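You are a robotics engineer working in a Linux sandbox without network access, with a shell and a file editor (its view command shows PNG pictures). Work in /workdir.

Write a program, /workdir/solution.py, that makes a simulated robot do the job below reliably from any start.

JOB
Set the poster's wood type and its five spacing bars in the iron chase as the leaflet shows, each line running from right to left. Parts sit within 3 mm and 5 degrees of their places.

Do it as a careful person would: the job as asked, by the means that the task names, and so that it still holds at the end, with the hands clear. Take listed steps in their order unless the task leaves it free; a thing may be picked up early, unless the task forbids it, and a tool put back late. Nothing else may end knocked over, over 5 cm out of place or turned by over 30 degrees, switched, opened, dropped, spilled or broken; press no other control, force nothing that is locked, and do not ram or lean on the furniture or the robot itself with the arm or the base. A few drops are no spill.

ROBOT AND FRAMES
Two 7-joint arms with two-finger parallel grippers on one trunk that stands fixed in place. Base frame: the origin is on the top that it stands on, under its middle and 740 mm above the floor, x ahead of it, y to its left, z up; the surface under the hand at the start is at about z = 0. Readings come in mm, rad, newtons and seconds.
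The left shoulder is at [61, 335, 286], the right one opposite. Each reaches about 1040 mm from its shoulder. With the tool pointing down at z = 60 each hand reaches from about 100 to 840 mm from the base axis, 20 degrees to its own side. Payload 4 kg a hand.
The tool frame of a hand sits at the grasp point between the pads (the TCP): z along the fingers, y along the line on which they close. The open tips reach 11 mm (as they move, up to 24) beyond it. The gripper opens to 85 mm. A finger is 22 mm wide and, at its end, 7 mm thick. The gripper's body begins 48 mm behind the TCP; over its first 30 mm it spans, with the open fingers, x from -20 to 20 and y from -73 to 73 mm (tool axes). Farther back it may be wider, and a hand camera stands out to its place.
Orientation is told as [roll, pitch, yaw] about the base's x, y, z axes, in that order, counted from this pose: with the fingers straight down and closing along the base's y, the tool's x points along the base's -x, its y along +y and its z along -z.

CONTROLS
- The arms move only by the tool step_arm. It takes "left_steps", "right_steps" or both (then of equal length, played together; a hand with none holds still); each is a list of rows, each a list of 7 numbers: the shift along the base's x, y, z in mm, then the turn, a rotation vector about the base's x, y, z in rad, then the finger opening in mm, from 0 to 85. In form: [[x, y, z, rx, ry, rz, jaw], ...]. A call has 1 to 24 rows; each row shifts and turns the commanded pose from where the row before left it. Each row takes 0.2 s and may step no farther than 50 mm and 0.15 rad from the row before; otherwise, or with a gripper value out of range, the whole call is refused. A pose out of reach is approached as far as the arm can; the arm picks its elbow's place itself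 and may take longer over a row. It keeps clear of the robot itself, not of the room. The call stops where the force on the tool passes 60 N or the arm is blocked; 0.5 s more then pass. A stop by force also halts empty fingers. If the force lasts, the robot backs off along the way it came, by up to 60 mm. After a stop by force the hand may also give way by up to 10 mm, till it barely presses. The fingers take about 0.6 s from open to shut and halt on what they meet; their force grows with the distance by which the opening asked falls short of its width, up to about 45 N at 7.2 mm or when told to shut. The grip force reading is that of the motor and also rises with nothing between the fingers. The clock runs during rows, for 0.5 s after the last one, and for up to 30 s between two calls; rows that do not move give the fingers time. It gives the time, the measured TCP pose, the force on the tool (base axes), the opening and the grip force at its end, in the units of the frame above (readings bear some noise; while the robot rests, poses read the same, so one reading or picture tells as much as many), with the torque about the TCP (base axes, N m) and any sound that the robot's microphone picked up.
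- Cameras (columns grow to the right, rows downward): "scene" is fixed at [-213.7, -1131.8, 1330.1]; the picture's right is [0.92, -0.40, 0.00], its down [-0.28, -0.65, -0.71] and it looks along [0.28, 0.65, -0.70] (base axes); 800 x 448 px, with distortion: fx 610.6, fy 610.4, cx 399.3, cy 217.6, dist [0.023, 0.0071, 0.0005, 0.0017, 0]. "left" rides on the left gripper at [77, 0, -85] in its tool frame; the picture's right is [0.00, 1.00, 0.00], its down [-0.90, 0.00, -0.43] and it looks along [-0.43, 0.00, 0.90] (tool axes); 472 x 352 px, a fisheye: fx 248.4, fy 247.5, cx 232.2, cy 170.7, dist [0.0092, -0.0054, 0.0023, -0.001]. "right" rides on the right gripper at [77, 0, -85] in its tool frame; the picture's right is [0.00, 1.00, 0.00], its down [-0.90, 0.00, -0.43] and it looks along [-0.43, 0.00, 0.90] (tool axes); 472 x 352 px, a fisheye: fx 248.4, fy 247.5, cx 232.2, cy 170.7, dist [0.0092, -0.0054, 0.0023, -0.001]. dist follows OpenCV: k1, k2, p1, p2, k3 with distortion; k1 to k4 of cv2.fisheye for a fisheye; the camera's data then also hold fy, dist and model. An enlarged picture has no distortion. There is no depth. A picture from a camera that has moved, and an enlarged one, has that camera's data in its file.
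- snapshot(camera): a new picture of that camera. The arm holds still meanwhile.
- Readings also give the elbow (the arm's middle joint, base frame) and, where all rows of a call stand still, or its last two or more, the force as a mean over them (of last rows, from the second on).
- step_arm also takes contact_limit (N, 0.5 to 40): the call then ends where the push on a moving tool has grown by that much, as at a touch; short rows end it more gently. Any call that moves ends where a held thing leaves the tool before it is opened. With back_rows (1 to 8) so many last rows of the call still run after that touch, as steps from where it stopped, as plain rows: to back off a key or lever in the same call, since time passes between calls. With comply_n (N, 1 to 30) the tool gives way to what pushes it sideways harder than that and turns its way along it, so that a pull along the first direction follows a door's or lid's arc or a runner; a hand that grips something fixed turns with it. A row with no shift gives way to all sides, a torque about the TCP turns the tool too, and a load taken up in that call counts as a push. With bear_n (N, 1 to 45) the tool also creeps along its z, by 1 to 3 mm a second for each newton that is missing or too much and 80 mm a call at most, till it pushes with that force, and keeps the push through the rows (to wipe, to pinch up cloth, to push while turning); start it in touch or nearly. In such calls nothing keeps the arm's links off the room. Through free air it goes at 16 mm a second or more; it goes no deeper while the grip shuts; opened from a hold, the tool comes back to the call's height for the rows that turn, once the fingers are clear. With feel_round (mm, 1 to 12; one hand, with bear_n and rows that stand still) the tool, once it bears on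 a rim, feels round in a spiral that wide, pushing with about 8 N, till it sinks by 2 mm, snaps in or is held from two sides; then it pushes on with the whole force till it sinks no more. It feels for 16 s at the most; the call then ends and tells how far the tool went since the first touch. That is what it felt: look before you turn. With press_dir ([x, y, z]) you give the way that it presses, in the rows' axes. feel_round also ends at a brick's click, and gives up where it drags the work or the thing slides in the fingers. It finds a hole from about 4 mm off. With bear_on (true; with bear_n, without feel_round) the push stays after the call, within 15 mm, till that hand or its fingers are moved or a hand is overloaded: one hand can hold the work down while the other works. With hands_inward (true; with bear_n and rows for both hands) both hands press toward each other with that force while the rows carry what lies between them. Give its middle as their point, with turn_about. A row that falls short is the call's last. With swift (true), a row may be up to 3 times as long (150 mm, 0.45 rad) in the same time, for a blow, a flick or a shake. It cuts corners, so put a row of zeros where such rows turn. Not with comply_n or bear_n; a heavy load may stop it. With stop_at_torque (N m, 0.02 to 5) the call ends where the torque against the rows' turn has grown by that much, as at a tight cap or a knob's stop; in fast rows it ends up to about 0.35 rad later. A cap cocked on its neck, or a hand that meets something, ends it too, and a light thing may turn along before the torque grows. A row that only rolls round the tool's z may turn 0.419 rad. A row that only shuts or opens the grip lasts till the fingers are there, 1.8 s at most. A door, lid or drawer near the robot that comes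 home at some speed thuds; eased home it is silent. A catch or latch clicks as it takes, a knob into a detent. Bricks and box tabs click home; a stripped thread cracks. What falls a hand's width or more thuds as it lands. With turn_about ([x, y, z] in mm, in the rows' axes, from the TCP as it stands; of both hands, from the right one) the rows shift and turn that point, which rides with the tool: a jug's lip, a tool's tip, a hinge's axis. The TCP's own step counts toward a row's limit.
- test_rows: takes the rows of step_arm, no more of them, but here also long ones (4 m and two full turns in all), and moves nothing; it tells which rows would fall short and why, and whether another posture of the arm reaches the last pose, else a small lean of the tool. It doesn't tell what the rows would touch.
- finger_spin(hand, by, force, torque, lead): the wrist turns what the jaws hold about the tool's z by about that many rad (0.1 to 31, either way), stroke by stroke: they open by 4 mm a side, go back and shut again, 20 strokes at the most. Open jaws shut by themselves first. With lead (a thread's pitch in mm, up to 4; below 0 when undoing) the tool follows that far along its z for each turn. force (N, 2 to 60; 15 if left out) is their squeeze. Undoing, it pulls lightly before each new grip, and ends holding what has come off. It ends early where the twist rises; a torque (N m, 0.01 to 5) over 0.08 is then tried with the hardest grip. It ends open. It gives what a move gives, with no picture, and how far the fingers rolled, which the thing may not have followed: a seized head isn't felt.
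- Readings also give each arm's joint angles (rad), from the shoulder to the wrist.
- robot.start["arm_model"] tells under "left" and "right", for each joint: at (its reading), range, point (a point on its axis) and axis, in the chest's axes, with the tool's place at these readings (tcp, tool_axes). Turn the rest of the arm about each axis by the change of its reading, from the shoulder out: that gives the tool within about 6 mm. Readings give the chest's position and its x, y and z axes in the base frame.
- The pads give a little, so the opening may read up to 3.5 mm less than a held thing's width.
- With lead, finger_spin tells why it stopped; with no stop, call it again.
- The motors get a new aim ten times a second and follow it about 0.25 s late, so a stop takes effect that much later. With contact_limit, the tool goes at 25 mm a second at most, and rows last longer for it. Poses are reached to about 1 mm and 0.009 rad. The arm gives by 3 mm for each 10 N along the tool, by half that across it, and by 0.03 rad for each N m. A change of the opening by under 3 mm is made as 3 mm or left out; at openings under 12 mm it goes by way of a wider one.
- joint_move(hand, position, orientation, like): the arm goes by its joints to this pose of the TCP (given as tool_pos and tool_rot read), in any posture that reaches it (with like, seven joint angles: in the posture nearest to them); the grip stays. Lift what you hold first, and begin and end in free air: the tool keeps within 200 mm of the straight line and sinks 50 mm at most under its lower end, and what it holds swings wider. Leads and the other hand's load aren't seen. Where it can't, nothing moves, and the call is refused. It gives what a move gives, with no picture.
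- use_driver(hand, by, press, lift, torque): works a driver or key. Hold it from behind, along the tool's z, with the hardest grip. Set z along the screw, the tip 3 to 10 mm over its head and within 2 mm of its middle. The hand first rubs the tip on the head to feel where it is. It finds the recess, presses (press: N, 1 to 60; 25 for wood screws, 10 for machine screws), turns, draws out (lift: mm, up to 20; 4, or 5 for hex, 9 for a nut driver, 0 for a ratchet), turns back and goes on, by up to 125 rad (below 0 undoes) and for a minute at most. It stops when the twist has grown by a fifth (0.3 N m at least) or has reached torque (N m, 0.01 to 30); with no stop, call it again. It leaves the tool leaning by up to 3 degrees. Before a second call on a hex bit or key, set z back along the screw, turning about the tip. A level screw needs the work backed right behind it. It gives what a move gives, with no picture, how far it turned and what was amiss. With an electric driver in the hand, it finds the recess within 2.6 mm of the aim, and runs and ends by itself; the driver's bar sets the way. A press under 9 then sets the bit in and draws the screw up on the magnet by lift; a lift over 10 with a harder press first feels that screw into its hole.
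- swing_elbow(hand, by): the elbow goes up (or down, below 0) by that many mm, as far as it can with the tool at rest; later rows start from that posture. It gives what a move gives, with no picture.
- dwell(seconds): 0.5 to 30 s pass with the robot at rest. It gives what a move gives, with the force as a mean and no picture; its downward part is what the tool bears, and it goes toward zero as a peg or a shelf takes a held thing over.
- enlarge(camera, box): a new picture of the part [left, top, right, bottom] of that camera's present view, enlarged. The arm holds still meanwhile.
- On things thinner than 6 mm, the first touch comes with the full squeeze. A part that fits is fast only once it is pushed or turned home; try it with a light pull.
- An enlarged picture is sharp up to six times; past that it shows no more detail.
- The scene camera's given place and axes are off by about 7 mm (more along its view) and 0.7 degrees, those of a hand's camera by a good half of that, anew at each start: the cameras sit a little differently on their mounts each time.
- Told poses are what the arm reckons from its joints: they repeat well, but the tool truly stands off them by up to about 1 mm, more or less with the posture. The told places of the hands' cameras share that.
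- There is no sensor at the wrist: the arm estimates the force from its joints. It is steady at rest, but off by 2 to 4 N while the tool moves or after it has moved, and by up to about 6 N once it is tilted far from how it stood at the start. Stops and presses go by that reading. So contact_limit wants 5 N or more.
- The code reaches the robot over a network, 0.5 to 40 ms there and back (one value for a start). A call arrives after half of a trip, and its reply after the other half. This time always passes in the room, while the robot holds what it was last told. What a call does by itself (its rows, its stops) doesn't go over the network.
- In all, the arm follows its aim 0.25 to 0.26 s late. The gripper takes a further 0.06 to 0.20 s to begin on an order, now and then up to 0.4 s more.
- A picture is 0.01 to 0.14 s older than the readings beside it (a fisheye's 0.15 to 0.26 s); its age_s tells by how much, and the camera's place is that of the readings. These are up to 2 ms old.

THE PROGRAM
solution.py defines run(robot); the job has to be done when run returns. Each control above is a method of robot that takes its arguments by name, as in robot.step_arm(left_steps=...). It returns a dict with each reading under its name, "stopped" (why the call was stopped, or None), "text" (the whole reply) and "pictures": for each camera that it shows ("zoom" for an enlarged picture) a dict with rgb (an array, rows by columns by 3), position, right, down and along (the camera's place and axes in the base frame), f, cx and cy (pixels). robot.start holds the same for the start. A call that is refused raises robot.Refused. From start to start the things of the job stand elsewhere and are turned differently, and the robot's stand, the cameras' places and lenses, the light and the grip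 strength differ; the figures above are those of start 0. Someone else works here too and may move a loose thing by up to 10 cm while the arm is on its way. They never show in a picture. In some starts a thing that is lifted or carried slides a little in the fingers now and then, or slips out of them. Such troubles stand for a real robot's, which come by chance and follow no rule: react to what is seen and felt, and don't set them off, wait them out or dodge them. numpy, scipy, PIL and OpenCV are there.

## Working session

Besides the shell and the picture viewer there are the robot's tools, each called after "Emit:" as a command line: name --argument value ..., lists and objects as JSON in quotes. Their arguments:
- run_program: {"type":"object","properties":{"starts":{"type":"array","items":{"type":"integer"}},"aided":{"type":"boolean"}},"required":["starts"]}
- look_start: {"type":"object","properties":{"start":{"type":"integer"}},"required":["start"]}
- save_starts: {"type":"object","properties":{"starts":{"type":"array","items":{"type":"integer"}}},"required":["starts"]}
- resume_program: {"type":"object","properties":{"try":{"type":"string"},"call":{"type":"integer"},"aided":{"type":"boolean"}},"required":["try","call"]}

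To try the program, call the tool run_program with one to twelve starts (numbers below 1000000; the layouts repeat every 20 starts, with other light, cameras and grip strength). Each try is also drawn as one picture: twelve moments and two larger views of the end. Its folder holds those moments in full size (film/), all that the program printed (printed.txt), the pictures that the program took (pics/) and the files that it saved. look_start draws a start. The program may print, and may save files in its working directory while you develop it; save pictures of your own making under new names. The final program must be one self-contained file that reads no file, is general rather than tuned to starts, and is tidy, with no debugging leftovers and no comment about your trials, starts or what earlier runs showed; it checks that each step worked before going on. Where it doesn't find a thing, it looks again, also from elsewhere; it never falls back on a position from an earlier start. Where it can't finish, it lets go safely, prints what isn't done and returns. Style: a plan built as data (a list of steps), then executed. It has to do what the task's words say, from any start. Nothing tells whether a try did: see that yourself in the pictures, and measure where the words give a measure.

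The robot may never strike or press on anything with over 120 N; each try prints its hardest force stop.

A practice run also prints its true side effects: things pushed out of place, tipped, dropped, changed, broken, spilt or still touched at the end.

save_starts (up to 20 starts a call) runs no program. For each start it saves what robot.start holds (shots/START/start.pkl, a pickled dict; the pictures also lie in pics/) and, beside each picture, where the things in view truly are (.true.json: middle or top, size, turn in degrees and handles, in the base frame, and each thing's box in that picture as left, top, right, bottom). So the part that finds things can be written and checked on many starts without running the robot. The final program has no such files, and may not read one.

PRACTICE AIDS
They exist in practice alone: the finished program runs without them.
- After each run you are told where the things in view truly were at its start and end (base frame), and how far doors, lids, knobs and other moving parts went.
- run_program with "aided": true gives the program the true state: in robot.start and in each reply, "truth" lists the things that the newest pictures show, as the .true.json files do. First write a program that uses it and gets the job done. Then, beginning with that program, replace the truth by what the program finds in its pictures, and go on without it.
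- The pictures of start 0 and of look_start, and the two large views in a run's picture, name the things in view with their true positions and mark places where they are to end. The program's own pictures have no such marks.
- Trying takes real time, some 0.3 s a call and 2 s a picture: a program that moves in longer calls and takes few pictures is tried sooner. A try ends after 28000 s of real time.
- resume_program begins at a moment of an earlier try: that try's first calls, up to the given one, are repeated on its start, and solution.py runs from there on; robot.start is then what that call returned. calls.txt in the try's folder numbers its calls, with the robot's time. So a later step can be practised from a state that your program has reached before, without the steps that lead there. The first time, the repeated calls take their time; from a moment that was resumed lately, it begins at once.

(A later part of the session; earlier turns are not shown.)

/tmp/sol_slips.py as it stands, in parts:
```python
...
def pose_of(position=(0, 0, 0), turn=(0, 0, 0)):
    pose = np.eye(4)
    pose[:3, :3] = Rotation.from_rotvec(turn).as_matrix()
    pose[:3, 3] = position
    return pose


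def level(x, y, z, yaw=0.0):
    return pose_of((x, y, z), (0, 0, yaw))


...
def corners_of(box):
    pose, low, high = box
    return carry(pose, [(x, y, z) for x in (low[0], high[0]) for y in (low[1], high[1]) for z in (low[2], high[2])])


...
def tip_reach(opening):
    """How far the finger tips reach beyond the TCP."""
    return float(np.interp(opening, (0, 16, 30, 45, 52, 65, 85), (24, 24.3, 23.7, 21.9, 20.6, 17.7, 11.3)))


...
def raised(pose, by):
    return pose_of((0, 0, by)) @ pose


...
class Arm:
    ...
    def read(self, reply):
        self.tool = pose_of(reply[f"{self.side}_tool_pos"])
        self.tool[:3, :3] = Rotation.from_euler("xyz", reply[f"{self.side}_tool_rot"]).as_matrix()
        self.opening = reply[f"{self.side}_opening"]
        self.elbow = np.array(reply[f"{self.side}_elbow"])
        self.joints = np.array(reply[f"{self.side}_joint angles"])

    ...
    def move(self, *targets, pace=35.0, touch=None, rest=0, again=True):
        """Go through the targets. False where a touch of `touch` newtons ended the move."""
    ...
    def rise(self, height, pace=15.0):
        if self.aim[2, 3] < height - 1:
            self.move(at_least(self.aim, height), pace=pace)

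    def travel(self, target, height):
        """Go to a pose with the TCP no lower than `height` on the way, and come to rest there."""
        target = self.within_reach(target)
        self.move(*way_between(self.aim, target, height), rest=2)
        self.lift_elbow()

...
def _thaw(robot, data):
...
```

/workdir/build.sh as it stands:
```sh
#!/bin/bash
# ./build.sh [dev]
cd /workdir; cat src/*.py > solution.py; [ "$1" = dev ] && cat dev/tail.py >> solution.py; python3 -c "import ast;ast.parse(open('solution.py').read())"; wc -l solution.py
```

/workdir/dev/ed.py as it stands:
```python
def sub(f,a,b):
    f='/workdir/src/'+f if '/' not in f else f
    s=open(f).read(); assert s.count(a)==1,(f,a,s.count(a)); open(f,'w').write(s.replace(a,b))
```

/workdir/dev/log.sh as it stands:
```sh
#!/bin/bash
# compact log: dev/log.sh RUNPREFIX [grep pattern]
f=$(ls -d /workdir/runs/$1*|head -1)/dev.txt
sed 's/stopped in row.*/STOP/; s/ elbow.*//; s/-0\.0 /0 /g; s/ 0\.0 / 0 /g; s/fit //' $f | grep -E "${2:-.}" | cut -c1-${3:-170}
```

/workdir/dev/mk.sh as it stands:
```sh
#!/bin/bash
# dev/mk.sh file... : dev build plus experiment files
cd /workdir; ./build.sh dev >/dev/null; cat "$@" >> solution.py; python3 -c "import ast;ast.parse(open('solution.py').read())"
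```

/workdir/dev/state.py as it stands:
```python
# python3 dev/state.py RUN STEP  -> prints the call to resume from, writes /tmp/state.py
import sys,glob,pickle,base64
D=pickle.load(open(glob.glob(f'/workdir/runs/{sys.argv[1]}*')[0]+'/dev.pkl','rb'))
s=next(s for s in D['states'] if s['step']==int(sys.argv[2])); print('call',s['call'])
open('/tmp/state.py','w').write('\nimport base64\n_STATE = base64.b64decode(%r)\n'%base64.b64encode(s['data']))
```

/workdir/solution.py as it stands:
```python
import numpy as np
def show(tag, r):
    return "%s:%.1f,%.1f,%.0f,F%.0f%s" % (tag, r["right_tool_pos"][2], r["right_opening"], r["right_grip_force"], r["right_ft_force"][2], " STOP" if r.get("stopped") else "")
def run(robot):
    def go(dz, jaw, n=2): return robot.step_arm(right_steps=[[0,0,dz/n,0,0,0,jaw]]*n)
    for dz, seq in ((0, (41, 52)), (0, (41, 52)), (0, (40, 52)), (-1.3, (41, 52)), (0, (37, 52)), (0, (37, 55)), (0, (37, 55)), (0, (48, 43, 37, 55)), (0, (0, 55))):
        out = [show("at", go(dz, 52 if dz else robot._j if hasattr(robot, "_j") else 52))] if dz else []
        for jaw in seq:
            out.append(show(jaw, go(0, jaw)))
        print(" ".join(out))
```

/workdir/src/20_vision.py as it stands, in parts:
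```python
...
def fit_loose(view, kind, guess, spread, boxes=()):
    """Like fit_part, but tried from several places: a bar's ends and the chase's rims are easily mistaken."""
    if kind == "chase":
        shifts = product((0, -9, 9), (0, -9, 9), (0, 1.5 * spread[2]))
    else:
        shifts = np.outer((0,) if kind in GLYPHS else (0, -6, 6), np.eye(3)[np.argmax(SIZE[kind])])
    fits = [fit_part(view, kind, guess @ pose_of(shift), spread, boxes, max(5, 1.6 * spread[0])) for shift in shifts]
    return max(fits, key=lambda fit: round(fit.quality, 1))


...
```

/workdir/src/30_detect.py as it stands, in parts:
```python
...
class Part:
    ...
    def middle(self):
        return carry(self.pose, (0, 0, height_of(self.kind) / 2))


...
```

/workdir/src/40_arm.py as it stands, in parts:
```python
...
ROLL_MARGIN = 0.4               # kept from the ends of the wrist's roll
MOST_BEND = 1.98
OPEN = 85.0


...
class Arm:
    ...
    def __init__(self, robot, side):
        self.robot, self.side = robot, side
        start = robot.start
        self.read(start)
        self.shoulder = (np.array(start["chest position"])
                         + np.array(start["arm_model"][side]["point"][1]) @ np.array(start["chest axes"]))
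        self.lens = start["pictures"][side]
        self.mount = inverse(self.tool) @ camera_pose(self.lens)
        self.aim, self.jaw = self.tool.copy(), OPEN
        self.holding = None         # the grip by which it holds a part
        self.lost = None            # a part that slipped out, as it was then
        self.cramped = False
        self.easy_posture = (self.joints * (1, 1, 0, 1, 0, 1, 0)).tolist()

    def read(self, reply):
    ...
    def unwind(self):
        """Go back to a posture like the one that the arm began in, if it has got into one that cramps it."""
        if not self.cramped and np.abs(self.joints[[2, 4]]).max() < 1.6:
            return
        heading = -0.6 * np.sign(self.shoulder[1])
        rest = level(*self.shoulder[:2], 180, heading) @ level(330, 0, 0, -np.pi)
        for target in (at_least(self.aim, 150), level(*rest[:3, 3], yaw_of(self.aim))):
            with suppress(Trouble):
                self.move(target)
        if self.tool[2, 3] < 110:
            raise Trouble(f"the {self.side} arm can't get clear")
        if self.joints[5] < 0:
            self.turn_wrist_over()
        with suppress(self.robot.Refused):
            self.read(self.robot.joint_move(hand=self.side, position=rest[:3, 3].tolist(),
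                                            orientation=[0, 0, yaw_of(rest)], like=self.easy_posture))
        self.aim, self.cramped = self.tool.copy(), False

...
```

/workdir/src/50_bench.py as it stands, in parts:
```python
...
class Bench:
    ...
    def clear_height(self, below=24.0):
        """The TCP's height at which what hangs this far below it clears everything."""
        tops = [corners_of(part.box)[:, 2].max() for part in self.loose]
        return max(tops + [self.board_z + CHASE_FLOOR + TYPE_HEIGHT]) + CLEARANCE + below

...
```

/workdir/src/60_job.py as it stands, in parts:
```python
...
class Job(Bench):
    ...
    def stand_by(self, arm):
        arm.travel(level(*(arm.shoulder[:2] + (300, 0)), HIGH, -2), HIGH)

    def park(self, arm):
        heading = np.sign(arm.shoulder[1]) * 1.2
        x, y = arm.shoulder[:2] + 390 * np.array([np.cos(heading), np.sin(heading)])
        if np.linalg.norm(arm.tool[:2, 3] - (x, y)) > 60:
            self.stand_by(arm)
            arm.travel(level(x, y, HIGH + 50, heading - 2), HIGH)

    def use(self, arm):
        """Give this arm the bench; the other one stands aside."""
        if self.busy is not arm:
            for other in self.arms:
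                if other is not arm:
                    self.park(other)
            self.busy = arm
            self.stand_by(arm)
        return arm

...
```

View /tmp/a.png

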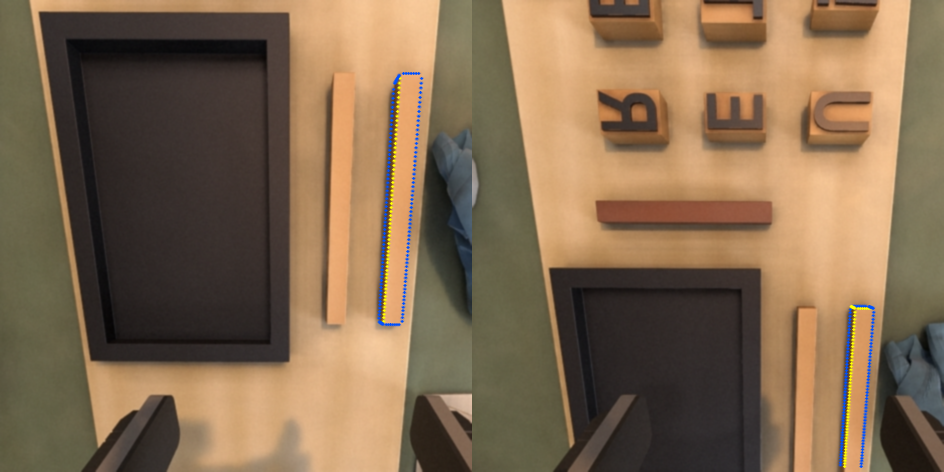

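```bash
cd /workdir && python3 - <<'E'
exec(open('/workdir/dev/ed.py').read())
sub('src/20_vision.py','(0,) if kind in GLYPHS else (0, -6, 6)','(0,) if kind in GLYPHS else (0, -7, 7, -14, 14)')
E
ls shots; head -8 runs/035_start43/calls.txt; python3 - <<'E'
import pickle,glob,numpy as np
np.set_printoptions(suppress=True,precision=2,linewidth=200)
for d in sorted(glob.glob('/workdir/shots/*'),key=lambda d:int(d.split('/')[-1])):
    s=pickle.load(open(d+'/start.pkl','rb'))
    print(d.split('/')[-1],*[np.array(s[k]) for k in ('left_tool_pos','left_joint angles','right_tool_pos','right_joint angles')])
E
```

```text
0
1
10
11
12
13
14
15
16
17
18
19
2
3
4
5
6
7
8
9
1 3.9 s step_arm
2 7.3 s step_arm
3 9.0 s swing_elbow
4 11.7 s step_arm
5 12.4 s step_arm
6 13.4 s step_arm
7 14.6 s step_arm
8 15.4 s step_arm
0 [434.8 452.1 305.5] [ 0.13  0.23  0.57  1.63 -0.13  1.32 -2.68] [376.2  10.1 303. ] [0.82 0.38 0.   1.4  0.   1.37 2.32]
1 [448.1 438.  261.2] [ 0.42  0.36  0.95  1.72 -0.31  1.23 -2.53] [376.4  -3.9 297.5] [ 0.75  0.36 -0.07  1.44  0.02  1.34  2.32]
2 [512.4 502.6 304. ] [ 0.13  0.5   0.83  1.34 -0.37  1.46 -2.46] [376.2  15.1 253.6] [ 0.8   0.42 -0.04  1.49  0.02  1.23  2.3 ]
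3 [463.4 423.4 277.1] [ 0.51  0.4   1.05  1.65 -0.36  1.31 -2.53] [374.2  41.6 307.5] [ 0.92  0.43  0.08  1.3  -0.04  1.41  2.3 ]
4 [428.5 490.5 284.5] [ 0.03  0.27  0.58  1.66 -0.15  1.26 -2.56] [374.2  39.6 274.2] [ 0.88  0.45  0.02  1.39 -0.01  1.31  2.29]
5 [414.7 470.9 305.7] [ 0.36  0.24  0.94  1.68 -0.2   1.32 -2.53] [377.  -11.4 273.5] [ 0.76  0.36 -0.03  1.52  0.01  1.26  2.34]
6 [364.  489.6 358.2] [-0.19  0.07  0.33  1.62 -0.02  1.45 -2.62] [376.2   7.8 258.6] [ 0.78  0.41 -0.05  1.5   0.02  1.23  2.31]
7 [467.1 517.8 274.5] [ 0.04  0.41  0.71  1.54 -0.27  1.3  -2.44] [375.3  22.6 336.5] [ 0.86  0.39  0.04  1.27 -0.02  1.48  2.32]
8 [459.3 452.7 284.8] [ 0.15  0.31  0.61  1.61 -0.18  1.28 -2.65] [376.1  12.  338.5] [ 0.83  0.37  0.01  1.3  -0.01  1.47  2.32]
9 [466.3 419.3 293.4] [ 0.53  0.4   1.09  1.61 -0.36  1.36 -2.54] [376.1 -12.4 266. ] [ 0.76  0.37 -0.04  1.54  0.01  1.24  2.34]
10 [487.7 573.3 269.8] [-0.19  0.49  0.53  1.39 -0.25  1.33 -2.41] [372.8  49.1 232.4] [ 0.85  0.49 -0.04  1.45  0.02  1.2   2.24]
11 [475.6 466.8 272. ] [ 0.12  0.37  0.64  1.58 -0.23  1.27 -2.59] [375.1  28.1 281.5] [ 0.85  0.42  0.    1.4  -0.    1.32  2.3 ]
12 [448.8 604.5 295.9] [-0.26  0.44  0.56  1.39 -0.23  1.38 -2.32] [376.   -6.  303.1] [ 0.75  0.36 -0.07  1.43  0.02  1.35  2.33]
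13 [397.5 453.7 289.5] [ 0.21  0.16  0.67  1.77 -0.1   1.24 -2.66] [376.2  -5.7 261.3] [ 0.76  0.38 -0.05  1.53  0.02  1.23  2.33]
14 [393.3 425.7 349.2] [ 0.45  0.09  0.81  1.66 -0.07  1.42 -2.77] [376.3  12.7 353.1] [ 0.84  0.37  0.02  1.25 -0.01  1.52  2.33]
15 [442.2 444.3 349.7] [ 0.58  0.35  1.25  1.51 -0.34  1.51 -2.48] [376.5   1.6 255.4] [ 0.8   0.4  -0.01  1.52  0.    1.22  2.33]
16 [423.4 509.8 325.5] [-0.02  0.25  0.57  1.55 -0.13  1.39 -2.54] [375.   32.7 329.2] [ 0.86  0.41  0.01  1.26 -0.01  1.47  2.29]
17 [418.5 467.4 292.2] [ 0.39  0.27  0.97  1.71 -0.23  1.29 -2.51] [374.3  40.7 360. ] [ 0.92  0.42  0.09  1.16 -0.04  1.57  2.31]
18 [461.8 510.6 254. ] [ 0.07  0.41  0.71  1.61 -0.28  1.23 -2.44] [376.6  12.1 279.6] [ 0.82  0.4   0.    1.45 -0.    1.29  2.32]
19 [454.4 469.2 319.2] [ 0.43  0.4   1.14  1.54 -0.36  1.44 -2.42] [374.   45.1 302.8] [ 0.87  0.44  0.    1.3  -0.    1.4   2.27]
```

Emit:
save_starts --starts '[43,23,63,41,42,44,45,46,47,48,49,50]'

```text
shots/43: start.pkl, pics/000_scene.true.json, pics/000_right.true.json, pics/000_left.true.json
shots/23: start.pkl, pics/000_scene.true.json, pics/000_right.true.json, pics/000_left.true.json
shots/63: start.pkl, pics/000_scene.true.json, pics/000_right.true.json, pics/000_left.true.json
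shots/41: start.pkl, pics/000_scene.true.json, pics/000_right.true.json, pics/000_left.true.json
shots/42: start.pkl, pics/000_scene.true.json, pics/000_right.true.json, pics/000_left.true.json
shots/44: start.pkl, pics/000_scene.true.json, pics/000_right.true.json, pics/000_left.true.json
shots/45: start.pkl, pics/000_scene.true.json, pics/000_right.true.json, pics/000_left.true.json
shots/46: start.pkl, pics/000_scene.true.json, pics/000_right.true.json, pics/000_left.true.json
shots/47: start.pkl, pics/000_scene.true.json, pics/000_right.true.json, pics/000_left.true.json
shots/48: start.pkl, pics/000_scene.true.json, pics/000_right.true.json, pics/000_left.true.json
shots/49: start.pkl, pics/000_scene.true.json, pics/000_right.true.json, pics/000_left.true.json
shots/50: start.pkl, pics/000_scene.true.json, pics/000_right.true.json, pics/000_left.true.json
```

```bash
cd /workdir && python3 - <<'E'
import pickle,glob,numpy as np
np.set_printoptions(suppress=True,precision=2,linewidth=200)
for d in (3,23,43,63,41,42,44,45):
    s=pickle.load(open(f'shots/{d}/start.pkl','rb'))
    print(d,*[np.array(s[k]) for k in ('left_tool_pos','left_joint angles','left_elbow','chest position')])
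print(s['arm_model']['left']['range'])
for n in ('035_start43','035_start42','035_start44','035_start41','033_start15'):
    D=pickle.load(open(f'runs/{n}/dev.pkl','rb'))
    print(n)
    for sh in D['shots'][:4]: print('  ',sh['side'],sh['tool'][:3,3],sh['joints'],sh['elbow'])
E
```

```text
3 [463.4 423.4 277.1] [ 0.51  0.4   1.05  1.65 -0.36  1.31 -2.53] [212.  255.1 671. ] [ -0.1   0.  285.9]
23 [448.6 497.3 297. ] [ 0.    0.31  0.56  1.56 -0.17  1.32 -2.56] [190.2 335.9 685.9] [  0.1  -0.2 285.7]
43 [398.6 370.5 302.6] [ 1.98 -0.81  1.22  1.8   0.75  1.66  2.32] [187.8 602.1 580.1] [ -0.1  -0.1 285.6]
63 [407.5 475.5 352.9] [ 0.35  0.2   0.93  1.56 -0.16  1.46 -2.55] [143.9 307.9 698. ] [  0.1  -0.1 285.8]
41 [445.6 445.5 308.6] [ 0.53  0.37  1.16  1.61 -0.34  1.39 -2.47] [198.8 259.  676.9] [  0.1  -0.  285.8]
42 [518.9 557.  255.5] [-0.07  0.57  0.69  1.35 -0.36  1.35 -2.39] [290.9 351.9 637. ] [  0.1  -0.1 285.8]
44 [378.6 445.2 320.3] [ 0.9   0.26  1.56  1.76 -0.27  1.38 -2.43] [141.2 247.1 689.8] [  0.1  -0.1 285.8]
45 [530.  497.5 254.1] [ 0.1   0.56  0.75  1.4  -0.38  1.33 -2.47] [286.1 314.1 639.9] [  0.1  -0.  285.8]
[[-3.05433, 3.05433], [-2.19911, 2.19911], [-3.05433, 3.05433], [0.03491, 2.53073], [-3.05433, 3.05433], [-2.04204, 2.04204], [-3.05433, 3.05433]]
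035_start43
   left [330.3 432.1 208.6] [ 0.62  0.26  0.91  2.05  0.06  1.06 -1.29] [156.  272.2 692.2]
   left [339.6 262.8 207. ] [ 1.03  0.23  0.76  2.04  0.01  1.08 -1.83] [119.1 247.1 693.9]
   left [349.9  92.5 206.9] [ 1.11  0.38  0.43  1.78 -0.01  1.15 -2.27] [135.9 190.9 676.1]
   right [ 339.6 -428.2  206.1] [-0.69  0.24 -0.26  1.98 -0.09  1.1   2.04] [ 131.9 -398.   695. ]
035_start42
   left [330.8 370.2 208.7] [ 0.31  0.2   0.29  2.04  0.16  1.12 -1.65] [142.1 310.1 698. ]
   left [350.5 200.2 206.4] [ 0.68  0.22  0.12  1.98  0.17  1.05 -2.23] [137.  275.  695.7]
   left [350.6  30.1 206.3] [ 0.92  0.46  0.04  1.61  0.12  1.22 -2.5 ] [178.1 183.  661.9]
   right [ 349.8 -488.5  205.9] [-0.93  0.28 -0.35  1.92 -0.08  1.07  2.2 ] [ 125.1 -426.1  690. ]
035_start44
   left [330.5 373.1 208.7] [ 0.45  0.2   0.47  2.05  0.13  1.11 -1.59] [141.  298.  697.8]
   left [349.6 202.2 206. ] [ 0.82  0.22  0.29  1.99  0.13  1.04 -2.18] [129.1 264.9 696. ]
   left [349.6  33.1 205.8] [ 1.03  0.46  0.2   1.63  0.05  1.21 -2.43] [162.1 171.9 662. ]
   right [ 349.6 -488.8  205.7] [-0.92  0.28 -0.33  1.92 -0.09  1.07  2.21] [ 125.  -426.   690.1]
035_start41
   left [331.6 371.3 207.8] [ 0.72  0.24  0.8   2.05  0.05  1.1  -1.49] [144.  267.1 693. ]
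   left [351.4 201.6 206.1] [ 1.1   0.25  0.65  1.99  0.03  1.04 -2.05] [115.1 235.9 691.9]
   left [351.5  32.1 206.9] [ 1.15  0.48  0.39  1.62 -0.04  1.22 -2.34] [144.9 154.9 659.1]
   right [ 349.7 -488.2  205.5] [-0.75  0.27 -0.12  1.93 -0.15  1.07  2.29] [ 135.9 -409.   692. ]
033_start15
   left [329.7 370.1 208.7] [ 0.45  0.2   0.46  2.05  0.13  1.11 -1.61] [140.  298.  697.9]
   left [349.  200.4 205.8] [ 0.82  0.22  0.28  2.    0.13  1.04 -2.18] [127.9 266.  696.1]
   left [349.4  30.8 206.4] [ 1.    0.46  0.15  1.62  0.07  1.21 -2.45] [166.  175.1 663. ]
   right [ 350.  -489.2  206. ] [-0.94  0.28 -0.35  1.92 -0.08  1.06  2.21] [ 124.1 -426.9  690.1]
```

```bash
cd /workdir && python3 - <<'E'
exec(open('/workdir/dev/ed.py').read())
sub('src/40_arm.py','''        self.easy_posture = (self.joints * (1, 1, 0, 1, 0, 1, 0)).tolist()
''','')
sub('src/40_arm.py','''MOST_BEND = 1.98
''','''MOST_BEND = 1.98
EASY_POSTURE = [0.6, 0.3, 0.0, 1.9, 0.0, 1.0, 0.0]      # elbow up, wrist straight
''')
sub('src/40_arm.py','like=self.easy_posture','like=EASY_POSTURE')
sub('src/40_arm.py','''        """Go back to a posture like the one that the arm began in, if it has got into one that cramps it."""
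        if not self.cramped and np.abs(self.joints[[2, 4]]).max() < 1.6:''','''        """Take an easy posture, if the arm has got into one that cramps it."""
        if not self.cramped and self.joints[1] > 0 and np.abs(self.joints[[2, 4]]).max() < 1.6:''')
sub('src/60_job.py','''            for other in self.arms:
                if other is not arm:
                    self.park(other)
            self.busy = arm
            self.stand_by(arm)
''','''            self.busy = next(other for other in self.arms if other is not arm)
            self.park(self.busy)
            self.busy = arm
            self.stand_by(arm)
            arm.unwind()
''')
E
echo '_SEED,_ODDS,_COUNT = 2,0.3,6' > /tmp/s.py && dev/mk.sh dev/slips.py /tmp/s.py
```

```text
(no output)
```

Emit:
run_program --starts '[42,43,35,45,46,47]'

```text
start 42: the program ran to its end; ended at 1615 s after 977 calls; force stops 0; side effects: none; picture: runs/040_start42/film.png
truly, at the start (base frame, mm): iron type chase middle [260.0, 128.0, 23.0], turned -90.0 degrees; short spacing bar middle [285.0, 296.0, 20.0], turned -90.0 degrees; short spacing bar middle [285.0, -152.0, 20.0], turned -90.0 degrees; long spacing bar middle [385.0, 128.0, 20.0], turned -90.0 degrees; long spacing bar middle [433.0, 128.0, 20.0], turned -90.0 degrees; long spacing bar middle [180.0, -272.0, 20.0], turned -90.0 degrees; letter a block middle [250.0, -285.0, 24.0], turned -90.0 degrees; letter t block middle [327.0, 431.0, 24.0], turned -90.0 degrees; letter e block middle [327.0, 363.0, 24.0], turned -90.0 degrees; letter l block middle [250.0, -217.0, 24.0], turned -90.0 degrees; letter i block middle [404.0, -285.0, 24.0], turned -90.0 degrees; letter e block middle [250.0, 431.0, 24.0], turned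 -90.0 degrees; letter r block middle [250.0, 363.0, 24.0], turned -90.0 degrees; letter o block middle [327.0, -217.0, 24.0], turned -90.0 degrees; letter u block middle [404.0, 363.0, 24.0], turned -90.0 degrees; letter v block middle [250.0, -353.0, 24.0], turned -90.0 degrees
truly, at the end (base frame, mm): iron type chase middle [260.0, 128.0, 23.0], turned -90.0 degrees; short spacing bar middle [260.0, 228.0, 25.0], turned -90.0 degrees; short spacing bar middle [260.0, 27.0, 25.0], turned -90.0 degrees; long spacing bar middle [322.0, 128.0, 25.0], turned -90.0 degrees; long spacing bar middle [198.0, 128.0, 25.0], turned -90.0 degrees; long spacing bar middle [261.0, 128.0, 25.0], turned -90.0 degrees; letter a block middle [291.0, 52.0, 29.0], turned -90.0 degrees; letter t block middle [291.0, 83.0, 29.0], turned -90.0 degrees; letter e block middle [291.0, 109.0, 29.0], turned -90.0 degrees; letter l block middle [291.0, 135.0, 29.0], turned -90.0 degrees; letter i block middle [291.0, 155.0, 29.0], turned -90.0 degrees; letter e block middle [230.0, 138.0, 29.0], turned -90.0 degrees; letter r block middle [230.0, 166.0, 29.0], turned -90.0 degrees; letter o block middle [229.0, 50.0, 29.0], turned -90.0 degrees; letter u block middle [229.0, 80.0, 29.0], turned -90.0 degrees; letter v block middle [230.0, 110.0, 29.0], turned -90.0 degrees
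short bar at (100, 0): the short bar slipped out of the fingers
A at (75, 31): the A slipped out of the fingers
T at (44, 31): the T slipped out of the fingers
long bar at (0, 0): the long bar slipped out of the fingers
U at (48, -31): the U slipped out of the fingers
V at (18, -31): the V slipped out of the fingers
All parts are set.

start 43: the program ran to its end; ended at 1960 s after 1139 calls; force stops 0; side effects: none; picture: runs/040_start43/film.png
truly, at the start (base frame, mm): iron type chase middle [260.0, 128.0, 23.0], turned -90.0 degrees; short spacing bar middle [285.0, 296.0, 20.0], turned -90.0 degrees; short spacing bar middle [285.0, -152.0, 20.0], turned -90.0 degrees; long spacing bar middle [385.0, 128.0, 20.0], turned -90.0 degrees; long spacing bar middle [433.0, 128.0, 20.0], turned -90.0 degrees; long spacing bar middle [180.0, -272.0, 20.0], turned -90.0 degrees; letter a block middle [250.0, -285.0, 24.0], turned -90.0 degrees; letter t block middle [327.0, 431.0, 24.0], turned -90.0 degrees; letter e block middle [327.0, 363.0, 24.0], turned -90.0 degrees; letter l block middle [250.0, -217.0, 24.0], turned -90.0 degrees; letter i block middle [404.0, -285.0, 24.0], turned -90.0 degrees; letter e block middle [250.0, 431.0, 24.0], turned -90.0 degrees; letter r block middle [250.0, 363.0, 24.0], turned -90.0 degrees; letter o block middle [327.0, -217.0, 24.0], turned -90.0 degrees; letter u block middle [404.0, 363.0, 24.0], turned -90.0 degrees; letter v block middle [250.0, -353.0, 24.0], turned -90.0 degrees
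truly, at the end (base frame, mm): iron type chase middle [260.0, 128.0, 23.0], turned -90.0 degrees; short spacing bar middle [260.0, 228.0, 25.0], turned -90.0 degrees; short spacing bar middle [260.0, 27.0, 25.0], turned -90.0 degrees; long spacing bar middle [261.0, 128.0, 25.0], turned -90.0 degrees; long spacing bar middle [322.0, 128.0, 25.0], turned -90.0 degrees; long spacing bar middle [198.0, 128.0, 25.0], turned -90.0 degrees; letter a block middle [291.0, 52.0, 29.0], turned -90.0 degrees; letter t block middle [230.0, 194.0, 29.0], turned -90.0 degrees; letter e block middle [291.0, 110.0, 29.0], turned -90.0 degrees; letter l block middle [291.0, 135.0, 29.0], turned -90.0 degrees; letter i block middle [291.0, 156.0, 29.0], turned -90.0 degrees; letter e block middle [230.0, 138.0, 29.0], turned -90.0 degrees; letter r block middle [229.0, 166.0, 29.0], turned -90.0 degrees; letter o block middle [230.0, 51.0, 29.0], turned -90.0 degrees; letter u block middle [230.0, 80.0, 29.0], turned -90.0 degrees; letter v block middle [229.0, 110.0, 29.0], turned -90.0 degrees
short bar at (100, 0): the left arm didn't get there: it fell short
long bar at (0, 61): a finger met something beside the long bar
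T at (44, 31): the T slipped out of the fingers
T at (44, 31): the T slipped out of the fingers
T at (44, 31): the T slipped out of the fingers
T at (44, 31): the T slipped out of the fingers
E at (18, 31): the E slipped out of the fingers
E at (18, 31): the E slipped out of the fingers
All parts are set.

start 35: the program ran to its end; ended at 1472 s after 899 calls; force stops 0; side effects: none; picture: runs/040_start35/film.png
truly, at the start (base frame, mm): iron type chase middle [260.0, 128.0, 23.0], turned -90.0 degrees; short spacing bar middle [285.0, 296.0, 20.0], turned -90.0 degrees; short spacing bar middle [285.0, -152.0, 20.0], turned -90.0 degrees; long spacing bar middle [385.0, 128.0, 20.0], turned -90.0 degrees; long spacing bar middle [433.0, 128.0, 20.0], turned -90.0 degrees; long spacing bar middle [180.0, -272.0, 20.0], turned -90.0 degrees; letter a block middle [250.0, -285.0, 24.0], turned -90.0 degrees; letter t block middle [327.0, 431.0, 24.0], turned -90.0 degrees; letter e block middle [327.0, 363.0, 24.0], turned -90.0 degrees; letter l block middle [250.0, -217.0, 24.0], turned -90.0 degrees; letter i block middle [404.0, -285.0, 24.0], turned -90.0 degrees; letter e block middle [250.0, 431.0, 24.0], turned -90.0 degrees; letter r block middle [250.0, 363.0, 24.0], turned -90.0 degrees; letter o block middle [327.0, -217.0, 24.0], turned -90.0 degrees; letter u block middle [404.0, 363.0, 24.0], turned -90.0 degrees; letter v block middle [250.0, -353.0, 24.0], turned -90.0 degrees
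truly, at the end (base frame, mm): iron type chase middle [260.0, 128.0, 23.0], turned -90.0 degrees; short spacing bar middle [260.0, 228.0, 25.0], turned -90.0 degrees; short spacing bar middle [260.0, 27.0, 25.0], turned -90.0 degrees; long spacing bar middle [322.0, 128.0, 25.0], turned -90.0 degrees; long spacing bar middle [198.0, 128.0, 25.0], turned -90.0 degrees; long spacing bar middle [261.0, 128.0, 25.0], turned -90.0 degrees; letter a block middle [291.0, 52.0, 29.0], turned -90.0 degrees; letter t block middle [291.0, 83.0, 29.0], turned -90.0 degrees; letter e block middle [291.0, 110.0, 29.0], turned -90.0 degrees; letter l block middle [291.0, 135.0, 29.0], turned -90.0 degrees; letter i block middle [291.0, 157.0, 29.0], turned -90.0 degrees; letter e block middle [230.0, 137.0, 29.0], turned -90.0 degrees; letter r block middle [230.0, 165.0, 29.0], turned -90.0 degrees; letter o block middle [230.0, 50.0, 29.0], turned -90.0 degrees; letter u block middle [229.0, 79.0, 29.0], turned -90.0 degrees; letter v block middle [230.0, 109.0, 29.0], turned -90.0 degrees
long bar at (0, -61): the long bar slipped out of the fingers
A at (75, 31): the A slipped out of the fingers
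T at (44, 31): the T slipped out of the fingers
T at (44, 31): the T slipped out of the fingers
R at (-38, -31): the R slipped out of the fingers
T at (-66, -31): the T slipped out of the fingers
All parts are set.

start 45: the program ran to its end; ended at 2071 s after 1207 calls; force stops 0; side effects: none; picture: runs/040_start45/film.png
truly, at the start (base frame, mm): iron type chase middle [260.0, 128.0, 23.0], turned -90.0 degrees; short spacing bar middle [285.0, 296.0, 20.0], turned -90.0 degrees; short spacing bar middle [285.0, -152.0, 20.0], turned -90.0 degrees; long spacing bar middle [385.0, 128.0, 20.0], turned -90.0 degrees; long spacing bar middle [433.0, 128.0, 20.0], turned -90.0 degrees; long spacing bar middle [180.0, -272.0, 20.0], turned -90.0 degrees; letter a block middle [250.0, -285.0, 24.0], turned -90.0 degrees; letter t block middle [327.0, 431.0, 24.0], turned -90.0 degrees; letter e block middle [327.0, 363.0, 24.0], turned -90.0 degrees; letter l block middle [250.0, -217.0, 24.0], turned -90.0 degrees; letter i block middle [404.0, -285.0, 24.0], turned -90.0 degrees; letter e block middle [250.0, 431.0, 24.0], turned -90.0 degrees; letter r block middle [250.0, 363.0, 24.0], turned -90.0 degrees; letter o block middle [327.0, -217.0, 24.0], turned -90.0 degrees; letter u block middle [404.0, 363.0, 24.0], turned -90.0 degrees; letter v block middle [250.0, -353.0, 24.0], turned -90.0 degrees
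truly, at the end (base frame, mm): iron type chase middle [260.0, 128.0, 23.0], turned -90.0 degrees; short spacing bar middle [260.0, 228.0, 25.0], turned -90.0 degrees; short spacing bar middle [260.0, 27.0, 25.0], turned -90.0 degrees; long spacing bar middle [322.0, 128.0, 25.0], turned -90.0 degrees; long spacing bar middle [199.0, 128.0, 25.0], turned -90.0 degrees; long spacing bar middle [261.0, 128.0, 25.0], turned -90.0 degrees; letter a block middle [291.0, 52.0, 29.0], turned -90.0 degrees; letter t block middle [229.0, 193.0, 29.0], turned -90.0 degrees; letter e block middle [291.0, 109.0, 29.0], turned -90.0 degrees; letter l block middle [291.0, 135.0, 29.0], turned -90.0 degrees; letter i block middle [291.0, 156.0, 29.0], turned -90.0 degrees; letter e block middle [229.0, 138.0, 29.0], turned -90.0 degrees; letter r block middle [229.0, 165.0, 29.0], turned -90.0 degrees; letter o block middle [229.0, 51.0, 29.0], turned -90.0 degrees; letter u block middle [230.0, 80.0, 29.0], turned -90.0 degrees; letter v block middle [230.0, 109.0, 29.0], turned -90.0 degrees
long bar at (0, -61): the long bar slipped out of the fingers
T at (44, 31): the T slipped out of the fingers
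T at (44, 31): the T slipped out of the fingers
T at (44, 31): the T slipped out of the fingers
E at (-50, 31): the E slipped out of the fingers
E at (-50, 31): the E slipped out of the fingers
All parts are set.

start 46: the program ran to its end; ended at 1628 s after 858 calls; force stops 0; side effects: none; picture: runs/040_start46/film.png
truly, at the start (base frame, mm): iron type chase middle [260.0, 128.0, 23.0], turned -90.0 degrees; short spacing bar middle [285.0, 296.0, 20.0], turned -90.0 degrees; short spacing bar middle [285.0, -152.0, 20.0], turned -90.0 degrees; long spacing bar middle [385.0, 128.0, 20.0], turned -90.0 degrees; long spacing bar middle [433.0, 128.0, 20.0], turned -90.0 degrees; long spacing bar middle [180.0, -272.0, 20.0], turned -90.0 degrees; letter a block middle [250.0, -285.0, 24.0], turned -90.0 degrees; letter t block middle [327.0, 431.0, 24.0], turned -90.0 degrees; letter e block middle [327.0, 363.0, 24.0], turned -90.0 degrees; letter l block middle [250.0, -217.0, 24.0], turned -90.0 degrees; letter i block middle [404.0, -285.0, 24.0], turned -90.0 degrees; letter e block middle [250.0, 431.0, 24.0], turned -90.0 degrees; letter r block middle [250.0, 363.0, 24.0], turned -90.0 degrees; letter o block middle [327.0, -217.0, 24.0], turned -90.0 degrees; letter u block middle [404.0, 363.0, 24.0], turned -90.0 degrees; letter v block middle [250.0, -353.0, 24.0], turned -90.0 degrees
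truly, at the end (base frame, mm): iron type chase middle [260.0, 128.0, 23.0], turned -90.0 degrees; short spacing bar middle [260.0, 228.0, 25.0], turned -90.0 degrees; short spacing bar middle [260.0, 27.0, 25.0], turned -90.0 degrees; long spacing bar middle [369.0, 187.0, 20.0], turned -89.0 degrees; long spacing bar middle [322.0, 128.0, 25.0], turned -90.0 degrees; long spacing bar middle [198.0, 128.0, 25.0], turned -90.0 degrees; letter a block middle [291.0, 52.0, 29.0], turned -90.0 degrees; letter t block middle [290.0, 83.0, 29.0], turned -90.0 degrees; letter e block middle [291.0, 109.0, 29.0], turned -90.0 degrees; letter l block middle [291.0, 135.0, 29.0], turned -90.0 degrees; letter i block middle [290.0, 155.0, 29.0], turned -90.0 degrees; letter e block middle [250.0, 431.0, 24.0], turned -90.0 degrees; letter r block middle [250.0, 363.0, 24.0], turned -90.0 degrees; letter o block middle [327.0, -217.0, 24.0], turned -90.0 degrees; letter u block middle [404.0, 363.0, 24.0], turned -90.0 degrees; letter v block middle [250.0, -353.0, 24.0], turned -90.0 degrees
long bar at (0, 61): the long bar slipped out of the fingers
long bar at (0, 61): a finger met something beside the long bar
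T at (44, 31): the T slipped out of the fingers
T at (44, 31): the T slipped out of the fingers
T at (44, 31): the T slipped out of the fingers
T at (44, 31): the T slipped out of the fingers
R at (-78, 31): the R slipped out of the fingers
long bar at (0, 0): no grip reaches the long bar
long bar at (0, 0): no grip reaches the long bar
long bar at (0, 0): no grip reaches the long bar
long bar at (0, 0): no grip reaches the long bar
long bar at (0, 0): no grip reaches the long bar
long bar at (0, 0): no grip reaches the long bar
long bar at (0, 0): no grip reaches the long bar
long bar at (0, 0): no grip reaches the long bar
long bar at (0, 0): no grip reaches the long bar
long bar at (0, 0): no grip reaches the long bar
Not done: long bar at (0, 0), O at (77, -31), U at (48, -31), V at (18, -31), E at (-11, -31), R at (-38, -31), T at (-66, -31), ! at (-86, -31)

start 47: the program ran to its end; ended at 1601 s after 946 calls; force stops 0; side effects: none; picture: runs/040_start47/film.png
truly, at the start (base frame, mm): iron type chase middle [260.0, 128.0, 23.0], turned -90.0 degrees; short spacing bar middle [285.0, 296.0, 20.0], turned -90.0 degrees; short spacing bar middle [285.0, -152.0, 20.0], turned -90.0 degrees; long spacing bar middle [385.0, 128.0, 20.0], turned -90.0 degrees; long spacing bar middle [433.0, 128.0, 20.0], turned -90.0 degrees; long spacing bar middle [180.0, -272.0, 20.0], turned -90.0 degrees; letter a block middle [250.0, -285.0, 24.0], turned -90.0 degrees; letter t block middle [327.0, 431.0, 24.0], turned -90.0 degrees; letter e block middle [327.0, 363.0, 24.0], turned -90.0 degrees; letter l block middle [250.0, -217.0, 24.0], turned -90.0 degrees; letter i block middle [404.0, -285.0, 24.0], turned -90.0 degrees; letter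 e block middle [250.0, 431.0, 24.0], turned -90.0 degrees; letter r block middle [250.0, 363.0, 24.0], turned -90.0 degrees; letter o block middle [327.0, -217.0, 24.0], turned -90.0 degrees; letter u block middle [404.0, 363.0, 24.0], turned -90.0 degrees; letter v block middle [250.0, -353.0, 24.0], turned -90.0 degrees
truly, at the end (base frame, mm): iron type chase middle [260.0, 128.0, 23.0], turned -90.0 degrees; short spacing bar middle [260.0, 228.0, 25.0], turned -90.0 degrees; short spacing bar middle [260.0, 27.0, 25.0], turned -90.0 degrees; long spacing bar middle [199.0, 128.0, 25.0], turned -90.0 degrees; long spacing bar middle [322.0, 128.0, 25.0], turned -90.0 degrees; long spacing bar middle [261.0, 128.0, 25.0], turned -90.0 degrees; letter a block middle [291.0, 52.0, 29.0], turned -90.0 degrees; letter t block middle [291.0, 83.0, 29.0], turned -90.0 degrees; letter e block middle [291.0, 109.0, 29.0], turned -90.0 degrees; letter l block middle [291.0, 135.0, 29.0], turned -90.0 degrees; letter i block middle [291.0, 156.0, 29.0], turned -90.0 degrees; letter e block middle [230.0, 138.0, 29.0], turned -90.0 degrees; letter r block middle [230.0, 165.0, 29.0], turned -90.0 degrees; letter o block middle [229.0, 51.0, 29.0], turned -90.0 degrees; letter u block middle [230.0, 80.0, 29.0], turned -90.0 degrees; letter v block middle [229.0, 109.0, 29.0], turned -90.0 degrees
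short bar at (100, 0): the short bar slipped out of the fingers
long bar at (0, 61): the long bar slipped out of the fingers
long bar at (0, 61): the long bar slipped out of the fingers
I at (-29, 31): the I slipped out of the fingers
I at (-29, 31): the I slipped out of the fingers
E at (-11, -31): the E slipped out of the fingers
E at (-11, -31): the E slipped out of the fingers
All parts are set.
```

```bash
cd /workdir; dev/log.sh 040_start46 | grep -B12 -A12 "a finger met" | cut -c1-200 | head -40; echo; dev/log.sh 040_start43 | grep -B5 -A3 "a finger met" | head -12; python3 dev/state.py 040_start46 11; cat dev/exp_drop.py | head -30
```

```text
   TROUBLE take the long bar slipped out of the fingers
   TROUBLE work_on the long bar slipped out of the fingers
t=209 c=109 recover
t=212 c=111 survey
t=233 c=126 inspect right
   fit_chase chase shot 34 q1.00 [-1.1 0.3 0.1 | 0 0.2 -0.2]
   set: s(0.5,0.2,-0.1) s(-0.3,-0.0,-0.0) unseen []
   parts 17 missing [] T(327,431,12,-90) R(250,363,12,-90) T(328,-286,12,-90) I(404,-286,13,90) L(250,-217,12,-90) E(251,431,13,-90) A(251,-286,12,-90) O(328,-218,12,90) 
t=239 c=129 work_on long bar at (0, 61)
t=268 c=132 take long bar[385.1 126.9 11.7 | 0 0 -89.6] left[0.0 0 29.3 | 0 0.0 0.0]
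   take long bar shot 35 q0.97 [-0.6 -0.6 0 | 0 0 -0.3]
   send 136 left [385.0 127.4 51.6 | 0 0 -89.7] F [ 1.7 -0.1  2. ] open 26.1 STOP
   TROUBLE take a finger met something beside the long bar
   TROUBLE work_on a finger met something beside the long bar
t=273 c=136 recover
t=276 c=138 survey
t=298 c=153 inspect right
   fit_chase chase shot 42 q1.00 [-0.9 0.5 0 | 0 0.1 -0.2]
   set: s(0.5,0.2,-0.1) s(-0.3,-0.0,0.1) unseen []
   parts 17 missing [] T(327,430,12,-90) L(250,-217,12,-90) R(250,362,12,-90) O(327,-217,12,90) E(250,430,12,-90) A(251,-285,12,-90) E(404,-217,13,-90) U(404,362,13,-90) 
t=305 c=156 work_on long bar at (0, 61)
t=333 c=159 take long bar[433.2 127.5 12.5 | 0 0 -90.0] left[0.0 0 29.3 | 0 0.0 0.0]
   take long bar shot 43 q0.97 [0.0 0 -0.1 | 0 0 -0.0]
   look_in_hand long bar shot 44 q0.89 [0.3 -0.2 -0.1 | 0 -0.3 0.0]
t=341 c=166 lower_bar long bar at (0, 61) left[0.0 0.2 29.4 | 0.1 0.3 -0.1]
   look_in_hand long bar shot 45 q1.00 [-0.3 0 0.1 | 0 0.3 0.0]

   fit_chase chase shot 37 q1.00 [0.1 -0.3 -0.4 | -0.1 0 -0.0]
   set: s(0.6,0.1,-0.0) s(-0.2,0.4,-0.0) unseen []
t=297 c=136 work_on long bar at (0, 61)
t=308 c=139 take long bar[384.8 128.1 12.0 | -1.4 1.8 -90.2] left[0.0 0 29.3 | 0 0.0 0.0]
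   send 142 left [386.7 127.5 51.1 | -1.6 1.8 -90.1] F [ 1.1 -1.1  0.7] open 26.0 STOP
   TROUBLE take a finger met something beside the long bar
   TROUBLE work_on a finger met something beside the long bar
t=313 c=142 recover
t=316 c=144 survey
t=339 c=159 inspect right
call 643


_SCENES = [
  (1, [("short bar", 260, 215, dict(yaw=0.5)), ("long bar", 345, 100, dict(yaw=0.25)), ("long bar", 300, -270, dict(yaw=0.2)),
       ("U", 175, 130, dict(run_up=(0, -25))), ("!", 400, 250, dict(run_up=(0, -35))), ("T", 330, 400, dict(yaw=0.4, run_up=(-20, -20))),
       ("I", 250, -90, dict(roll=0.7)), ("O", 380, -90, dict(lean=0.9, extra=20))]),
  (8, [("I", 291, 70, dict(yaw=0.3)), ("E", 212, 150, dict(yaw=0.2)), ("R", 290, 256, dict(run_up=(0, -10))), ("O", 262, -335, dict(yaw=0.3)),
       ("U", 330, -90, dict(roll=0.8)), ("!", 400, 330, dict(roll=0.7)), ("T", 200, -130, dict(lean=0.95, extra=60, run_up=(10, 10))), ("long bar", 400, 130, dict(yaw=0.1, lean=0.3, extra=20))]),
  (11, [("long bar", 275, 120, dict(yaw=0.15)), ("O", 228, 20, dict(run_up=(0, 20))), ("U", 232, 190, dict(yaw=0.6)), ("!", 345, 200, dict(yaw=0.3)),
        ("T", 330, -100, dict(lean=0.95, extra=80, run_up=(0, 30))), ("R", 400, 330, dict(roll=0.9, extra=40)), ("E", 235, -330, dict(yaw=0.3))]),
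]
def _run0(robot):
    job = Job(robot); job.survey()
    count, drops = _SCENES[_SCENE(robot)]
    troubles = 0
    while len(job.placed) < count:
        try: job.work_on(job.next_step())
        except Trouble:
            troubles += 1
            if troubles > 3: return
            job.recover(); job.survey()
    _EXTRA["drops"] = []
    for kind, x, y, how in drops:
        try:
            parts = [p for p in job.loose if p.kind == kind]
            arms = sorted(job.arms, key=lambda a: abs(np.hypot(x - a.shoulder[0], y - a.shoulder[1]) - 420))
            part, grip = next((p, g) for a in arms for p in parts for g in job.moving_grips(a, p) if tilt_of(g.hold) < 0.35 and abs(g.hold[1, 1]) > (0.9 if kind != "short bar" else -1)
                              and a.reaches(level(x, y, 50, yaw_of(p.pose) + how.get("yaw", 0)) @ g.hold))
            job.take(part, grip)
            _drop(job, grip, x, y, **how)
```

View /workdir/runs/040_start46/film.png

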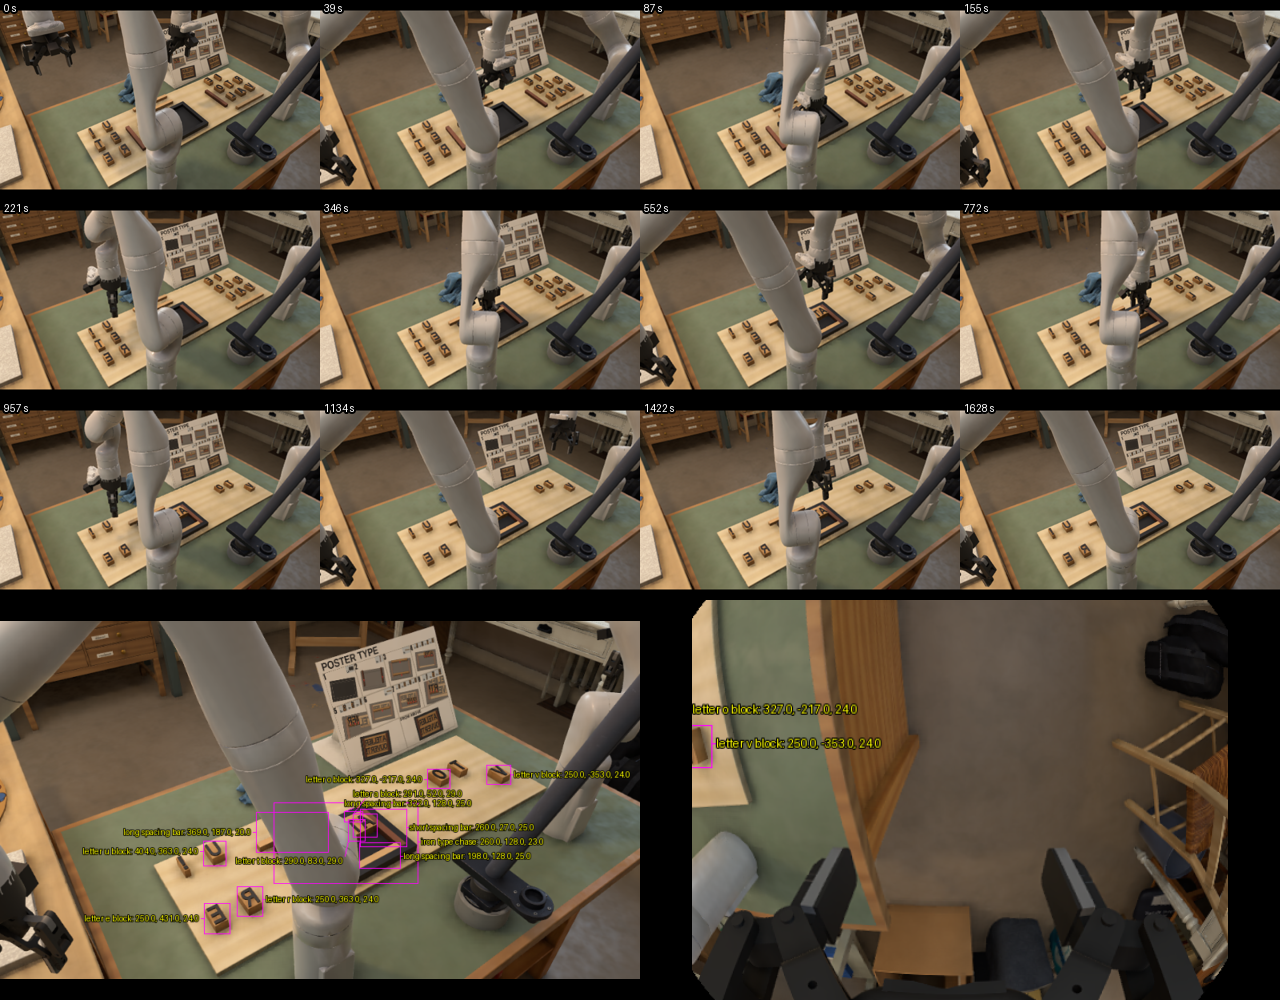

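```bash
cd /workdir && cat > /tmp/exp.py <<'E'

def _run0(robot):
    job = _thaw(robot, _STATE)
    def drag(part, shift, jaw, side):
        arm = job.use(job.arms[side])
        arm.rise(job.clear_height(30))
        top = corners_of(part.box)[:, 2].max()
        tool = level(*part.middle[:2], top + tip_reach(jaw), -np.pi / 2)
        arm.jaw = jaw
        arm.travel(raised(tool, 12), job.clear_height())
        r = arm.move(raised(tool, -5), pace=2, touch=TOUCH)
        z = arm.tool[2, 3]
        arm.move(raised(arm.aim, -1.5), touch=15)
        r2 = arm.move(pose_of(shift) @ arm.aim, pace=4, touch=15)
        print(part.kind, part.middle.round(1), r, "%.1f" % (z - tool[2, 3]), r2, arm.tool[:3, 3] - tool[:3, 3], robot.last[arm.side + "_ft_force"])
        arm.move(raised(arm.aim, 30), pace=10)
    get = lambda k: next(p for p in job.loose if p.kind == k)
    drag(get("long bar"), (0, -100, 0), 0, 0)
    drag(get("U"), (-30, 0, 0), 0, 0)
    drag(get("O"), (0, 30, 0), 0, 1)
    drag(get("V"), (30, 0, 0), 14, 1)
    job.arms[1].rise(150)
E
dev/mk.sh /tmp/state.py /tmp/exp.py
```

```text
(no output)
```

Emit:
resume_program --try "040_start46" --call 643

```text
start 46: the program ran to its end; ended at 1155 s after 25 calls; force stops 0; side effects: none; picture: runs/041_start46/film.png
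truly, at the start (base frame, mm): iron type chase middle [260.0, 128.0, 23.0], turned -90.0 degrees; short spacing bar middle [285.0, 296.0, 20.0], turned -90.0 degrees; short spacing bar middle [285.0, -152.0, 20.0], turned -90.0 degrees; long spacing bar middle [385.0, 128.0, 20.0], turned -90.0 degrees; long spacing bar middle [433.0, 128.0, 20.0], turned -90.0 degrees; long spacing bar middle [180.0, -272.0, 20.0], turned -90.0 degrees; letter a block middle [250.0, -285.0, 24.0], turned -90.0 degrees; letter t block middle [327.0, 431.0, 24.0], turned -90.0 degrees; letter e block middle [327.0, 363.0, 24.0], turned -90.0 degrees; letter l block middle [250.0, -217.0, 24.0], turned -90.0 degrees; letter i block middle [404.0, -285.0, 24.0], turned -90.0 degrees; letter e block middle [250.0, 431.0, 24.0], turned -90.0 degrees; letter r block middle [250.0, 363.0, 24.0], turned -90.0 degrees; letter o block middle [327.0, -217.0, 24.0], turned -90.0 degrees; letter u block middle [404.0, 363.0, 24.0], turned -90.0 degrees; letter v block middle [250.0, -353.0, 24.0], turned -90.0 degrees
truly, at the end (base frame, mm): iron type chase middle [260.0, 128.0, 23.0], turned -90.0 degrees; short spacing bar middle [260.0, 228.0, 25.0], turned -90.0 degrees; short spacing bar middle [260.0, 27.0, 25.0], turned -90.0 degrees; long spacing bar middle [369.0, 90.0, 20.0], turned -90.0 degrees; long spacing bar middle [322.0, 128.0, 25.0], turned -90.0 degrees; long spacing bar middle [198.0, 128.0, 25.0], turned -90.0 degrees; letter a block middle [291.0, 52.0, 29.0], turned -90.0 degrees; letter t block middle [290.0, 83.0, 29.0], turned -90.0 degrees; letter e block middle [291.0, 109.0, 29.0], turned -90.0 degrees; letter l block middle [291.0, 135.0, 29.0], turned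 -90.0 degrees; letter i block middle [290.0, 155.0, 29.0], turned -90.0 degrees; letter e block middle [250.0, 431.0, 24.0], turned -90.0 degrees; letter r block middle [250.0, 363.0, 24.0], turned -90.0 degrees; letter o block middle [327.0, -193.0, 24.0], turned -90.0 degrees; letter u block middle [378.0, 363.0, 24.0], turned -90.0 degrees; letter v block middle [250.0, -353.0, 24.0], turned -90.0 degrees
long bar [369.2 186.1  18.9] False 0.9 True [  0.54031551 -98.34888669   1.05278353] [1.5, 0.5, 5.2]
U [404.4 362.3  24.7] False -1.2 True [-29.23152256   0.14355818  -1.34824813] [3.6, -1.2, 3.3]
O [ 327.2 -217.5   24.2] False -0.7 True [ 0.28894743 29.44162586 -0.65897278] [-3.4, -0.6, 6.6]
V [ 250.4 -353.2   24.4] True -4.7 True [78.17810096 -3.53937248 -6.4366317 ] [-1.9, -0.8, -0.1]
```

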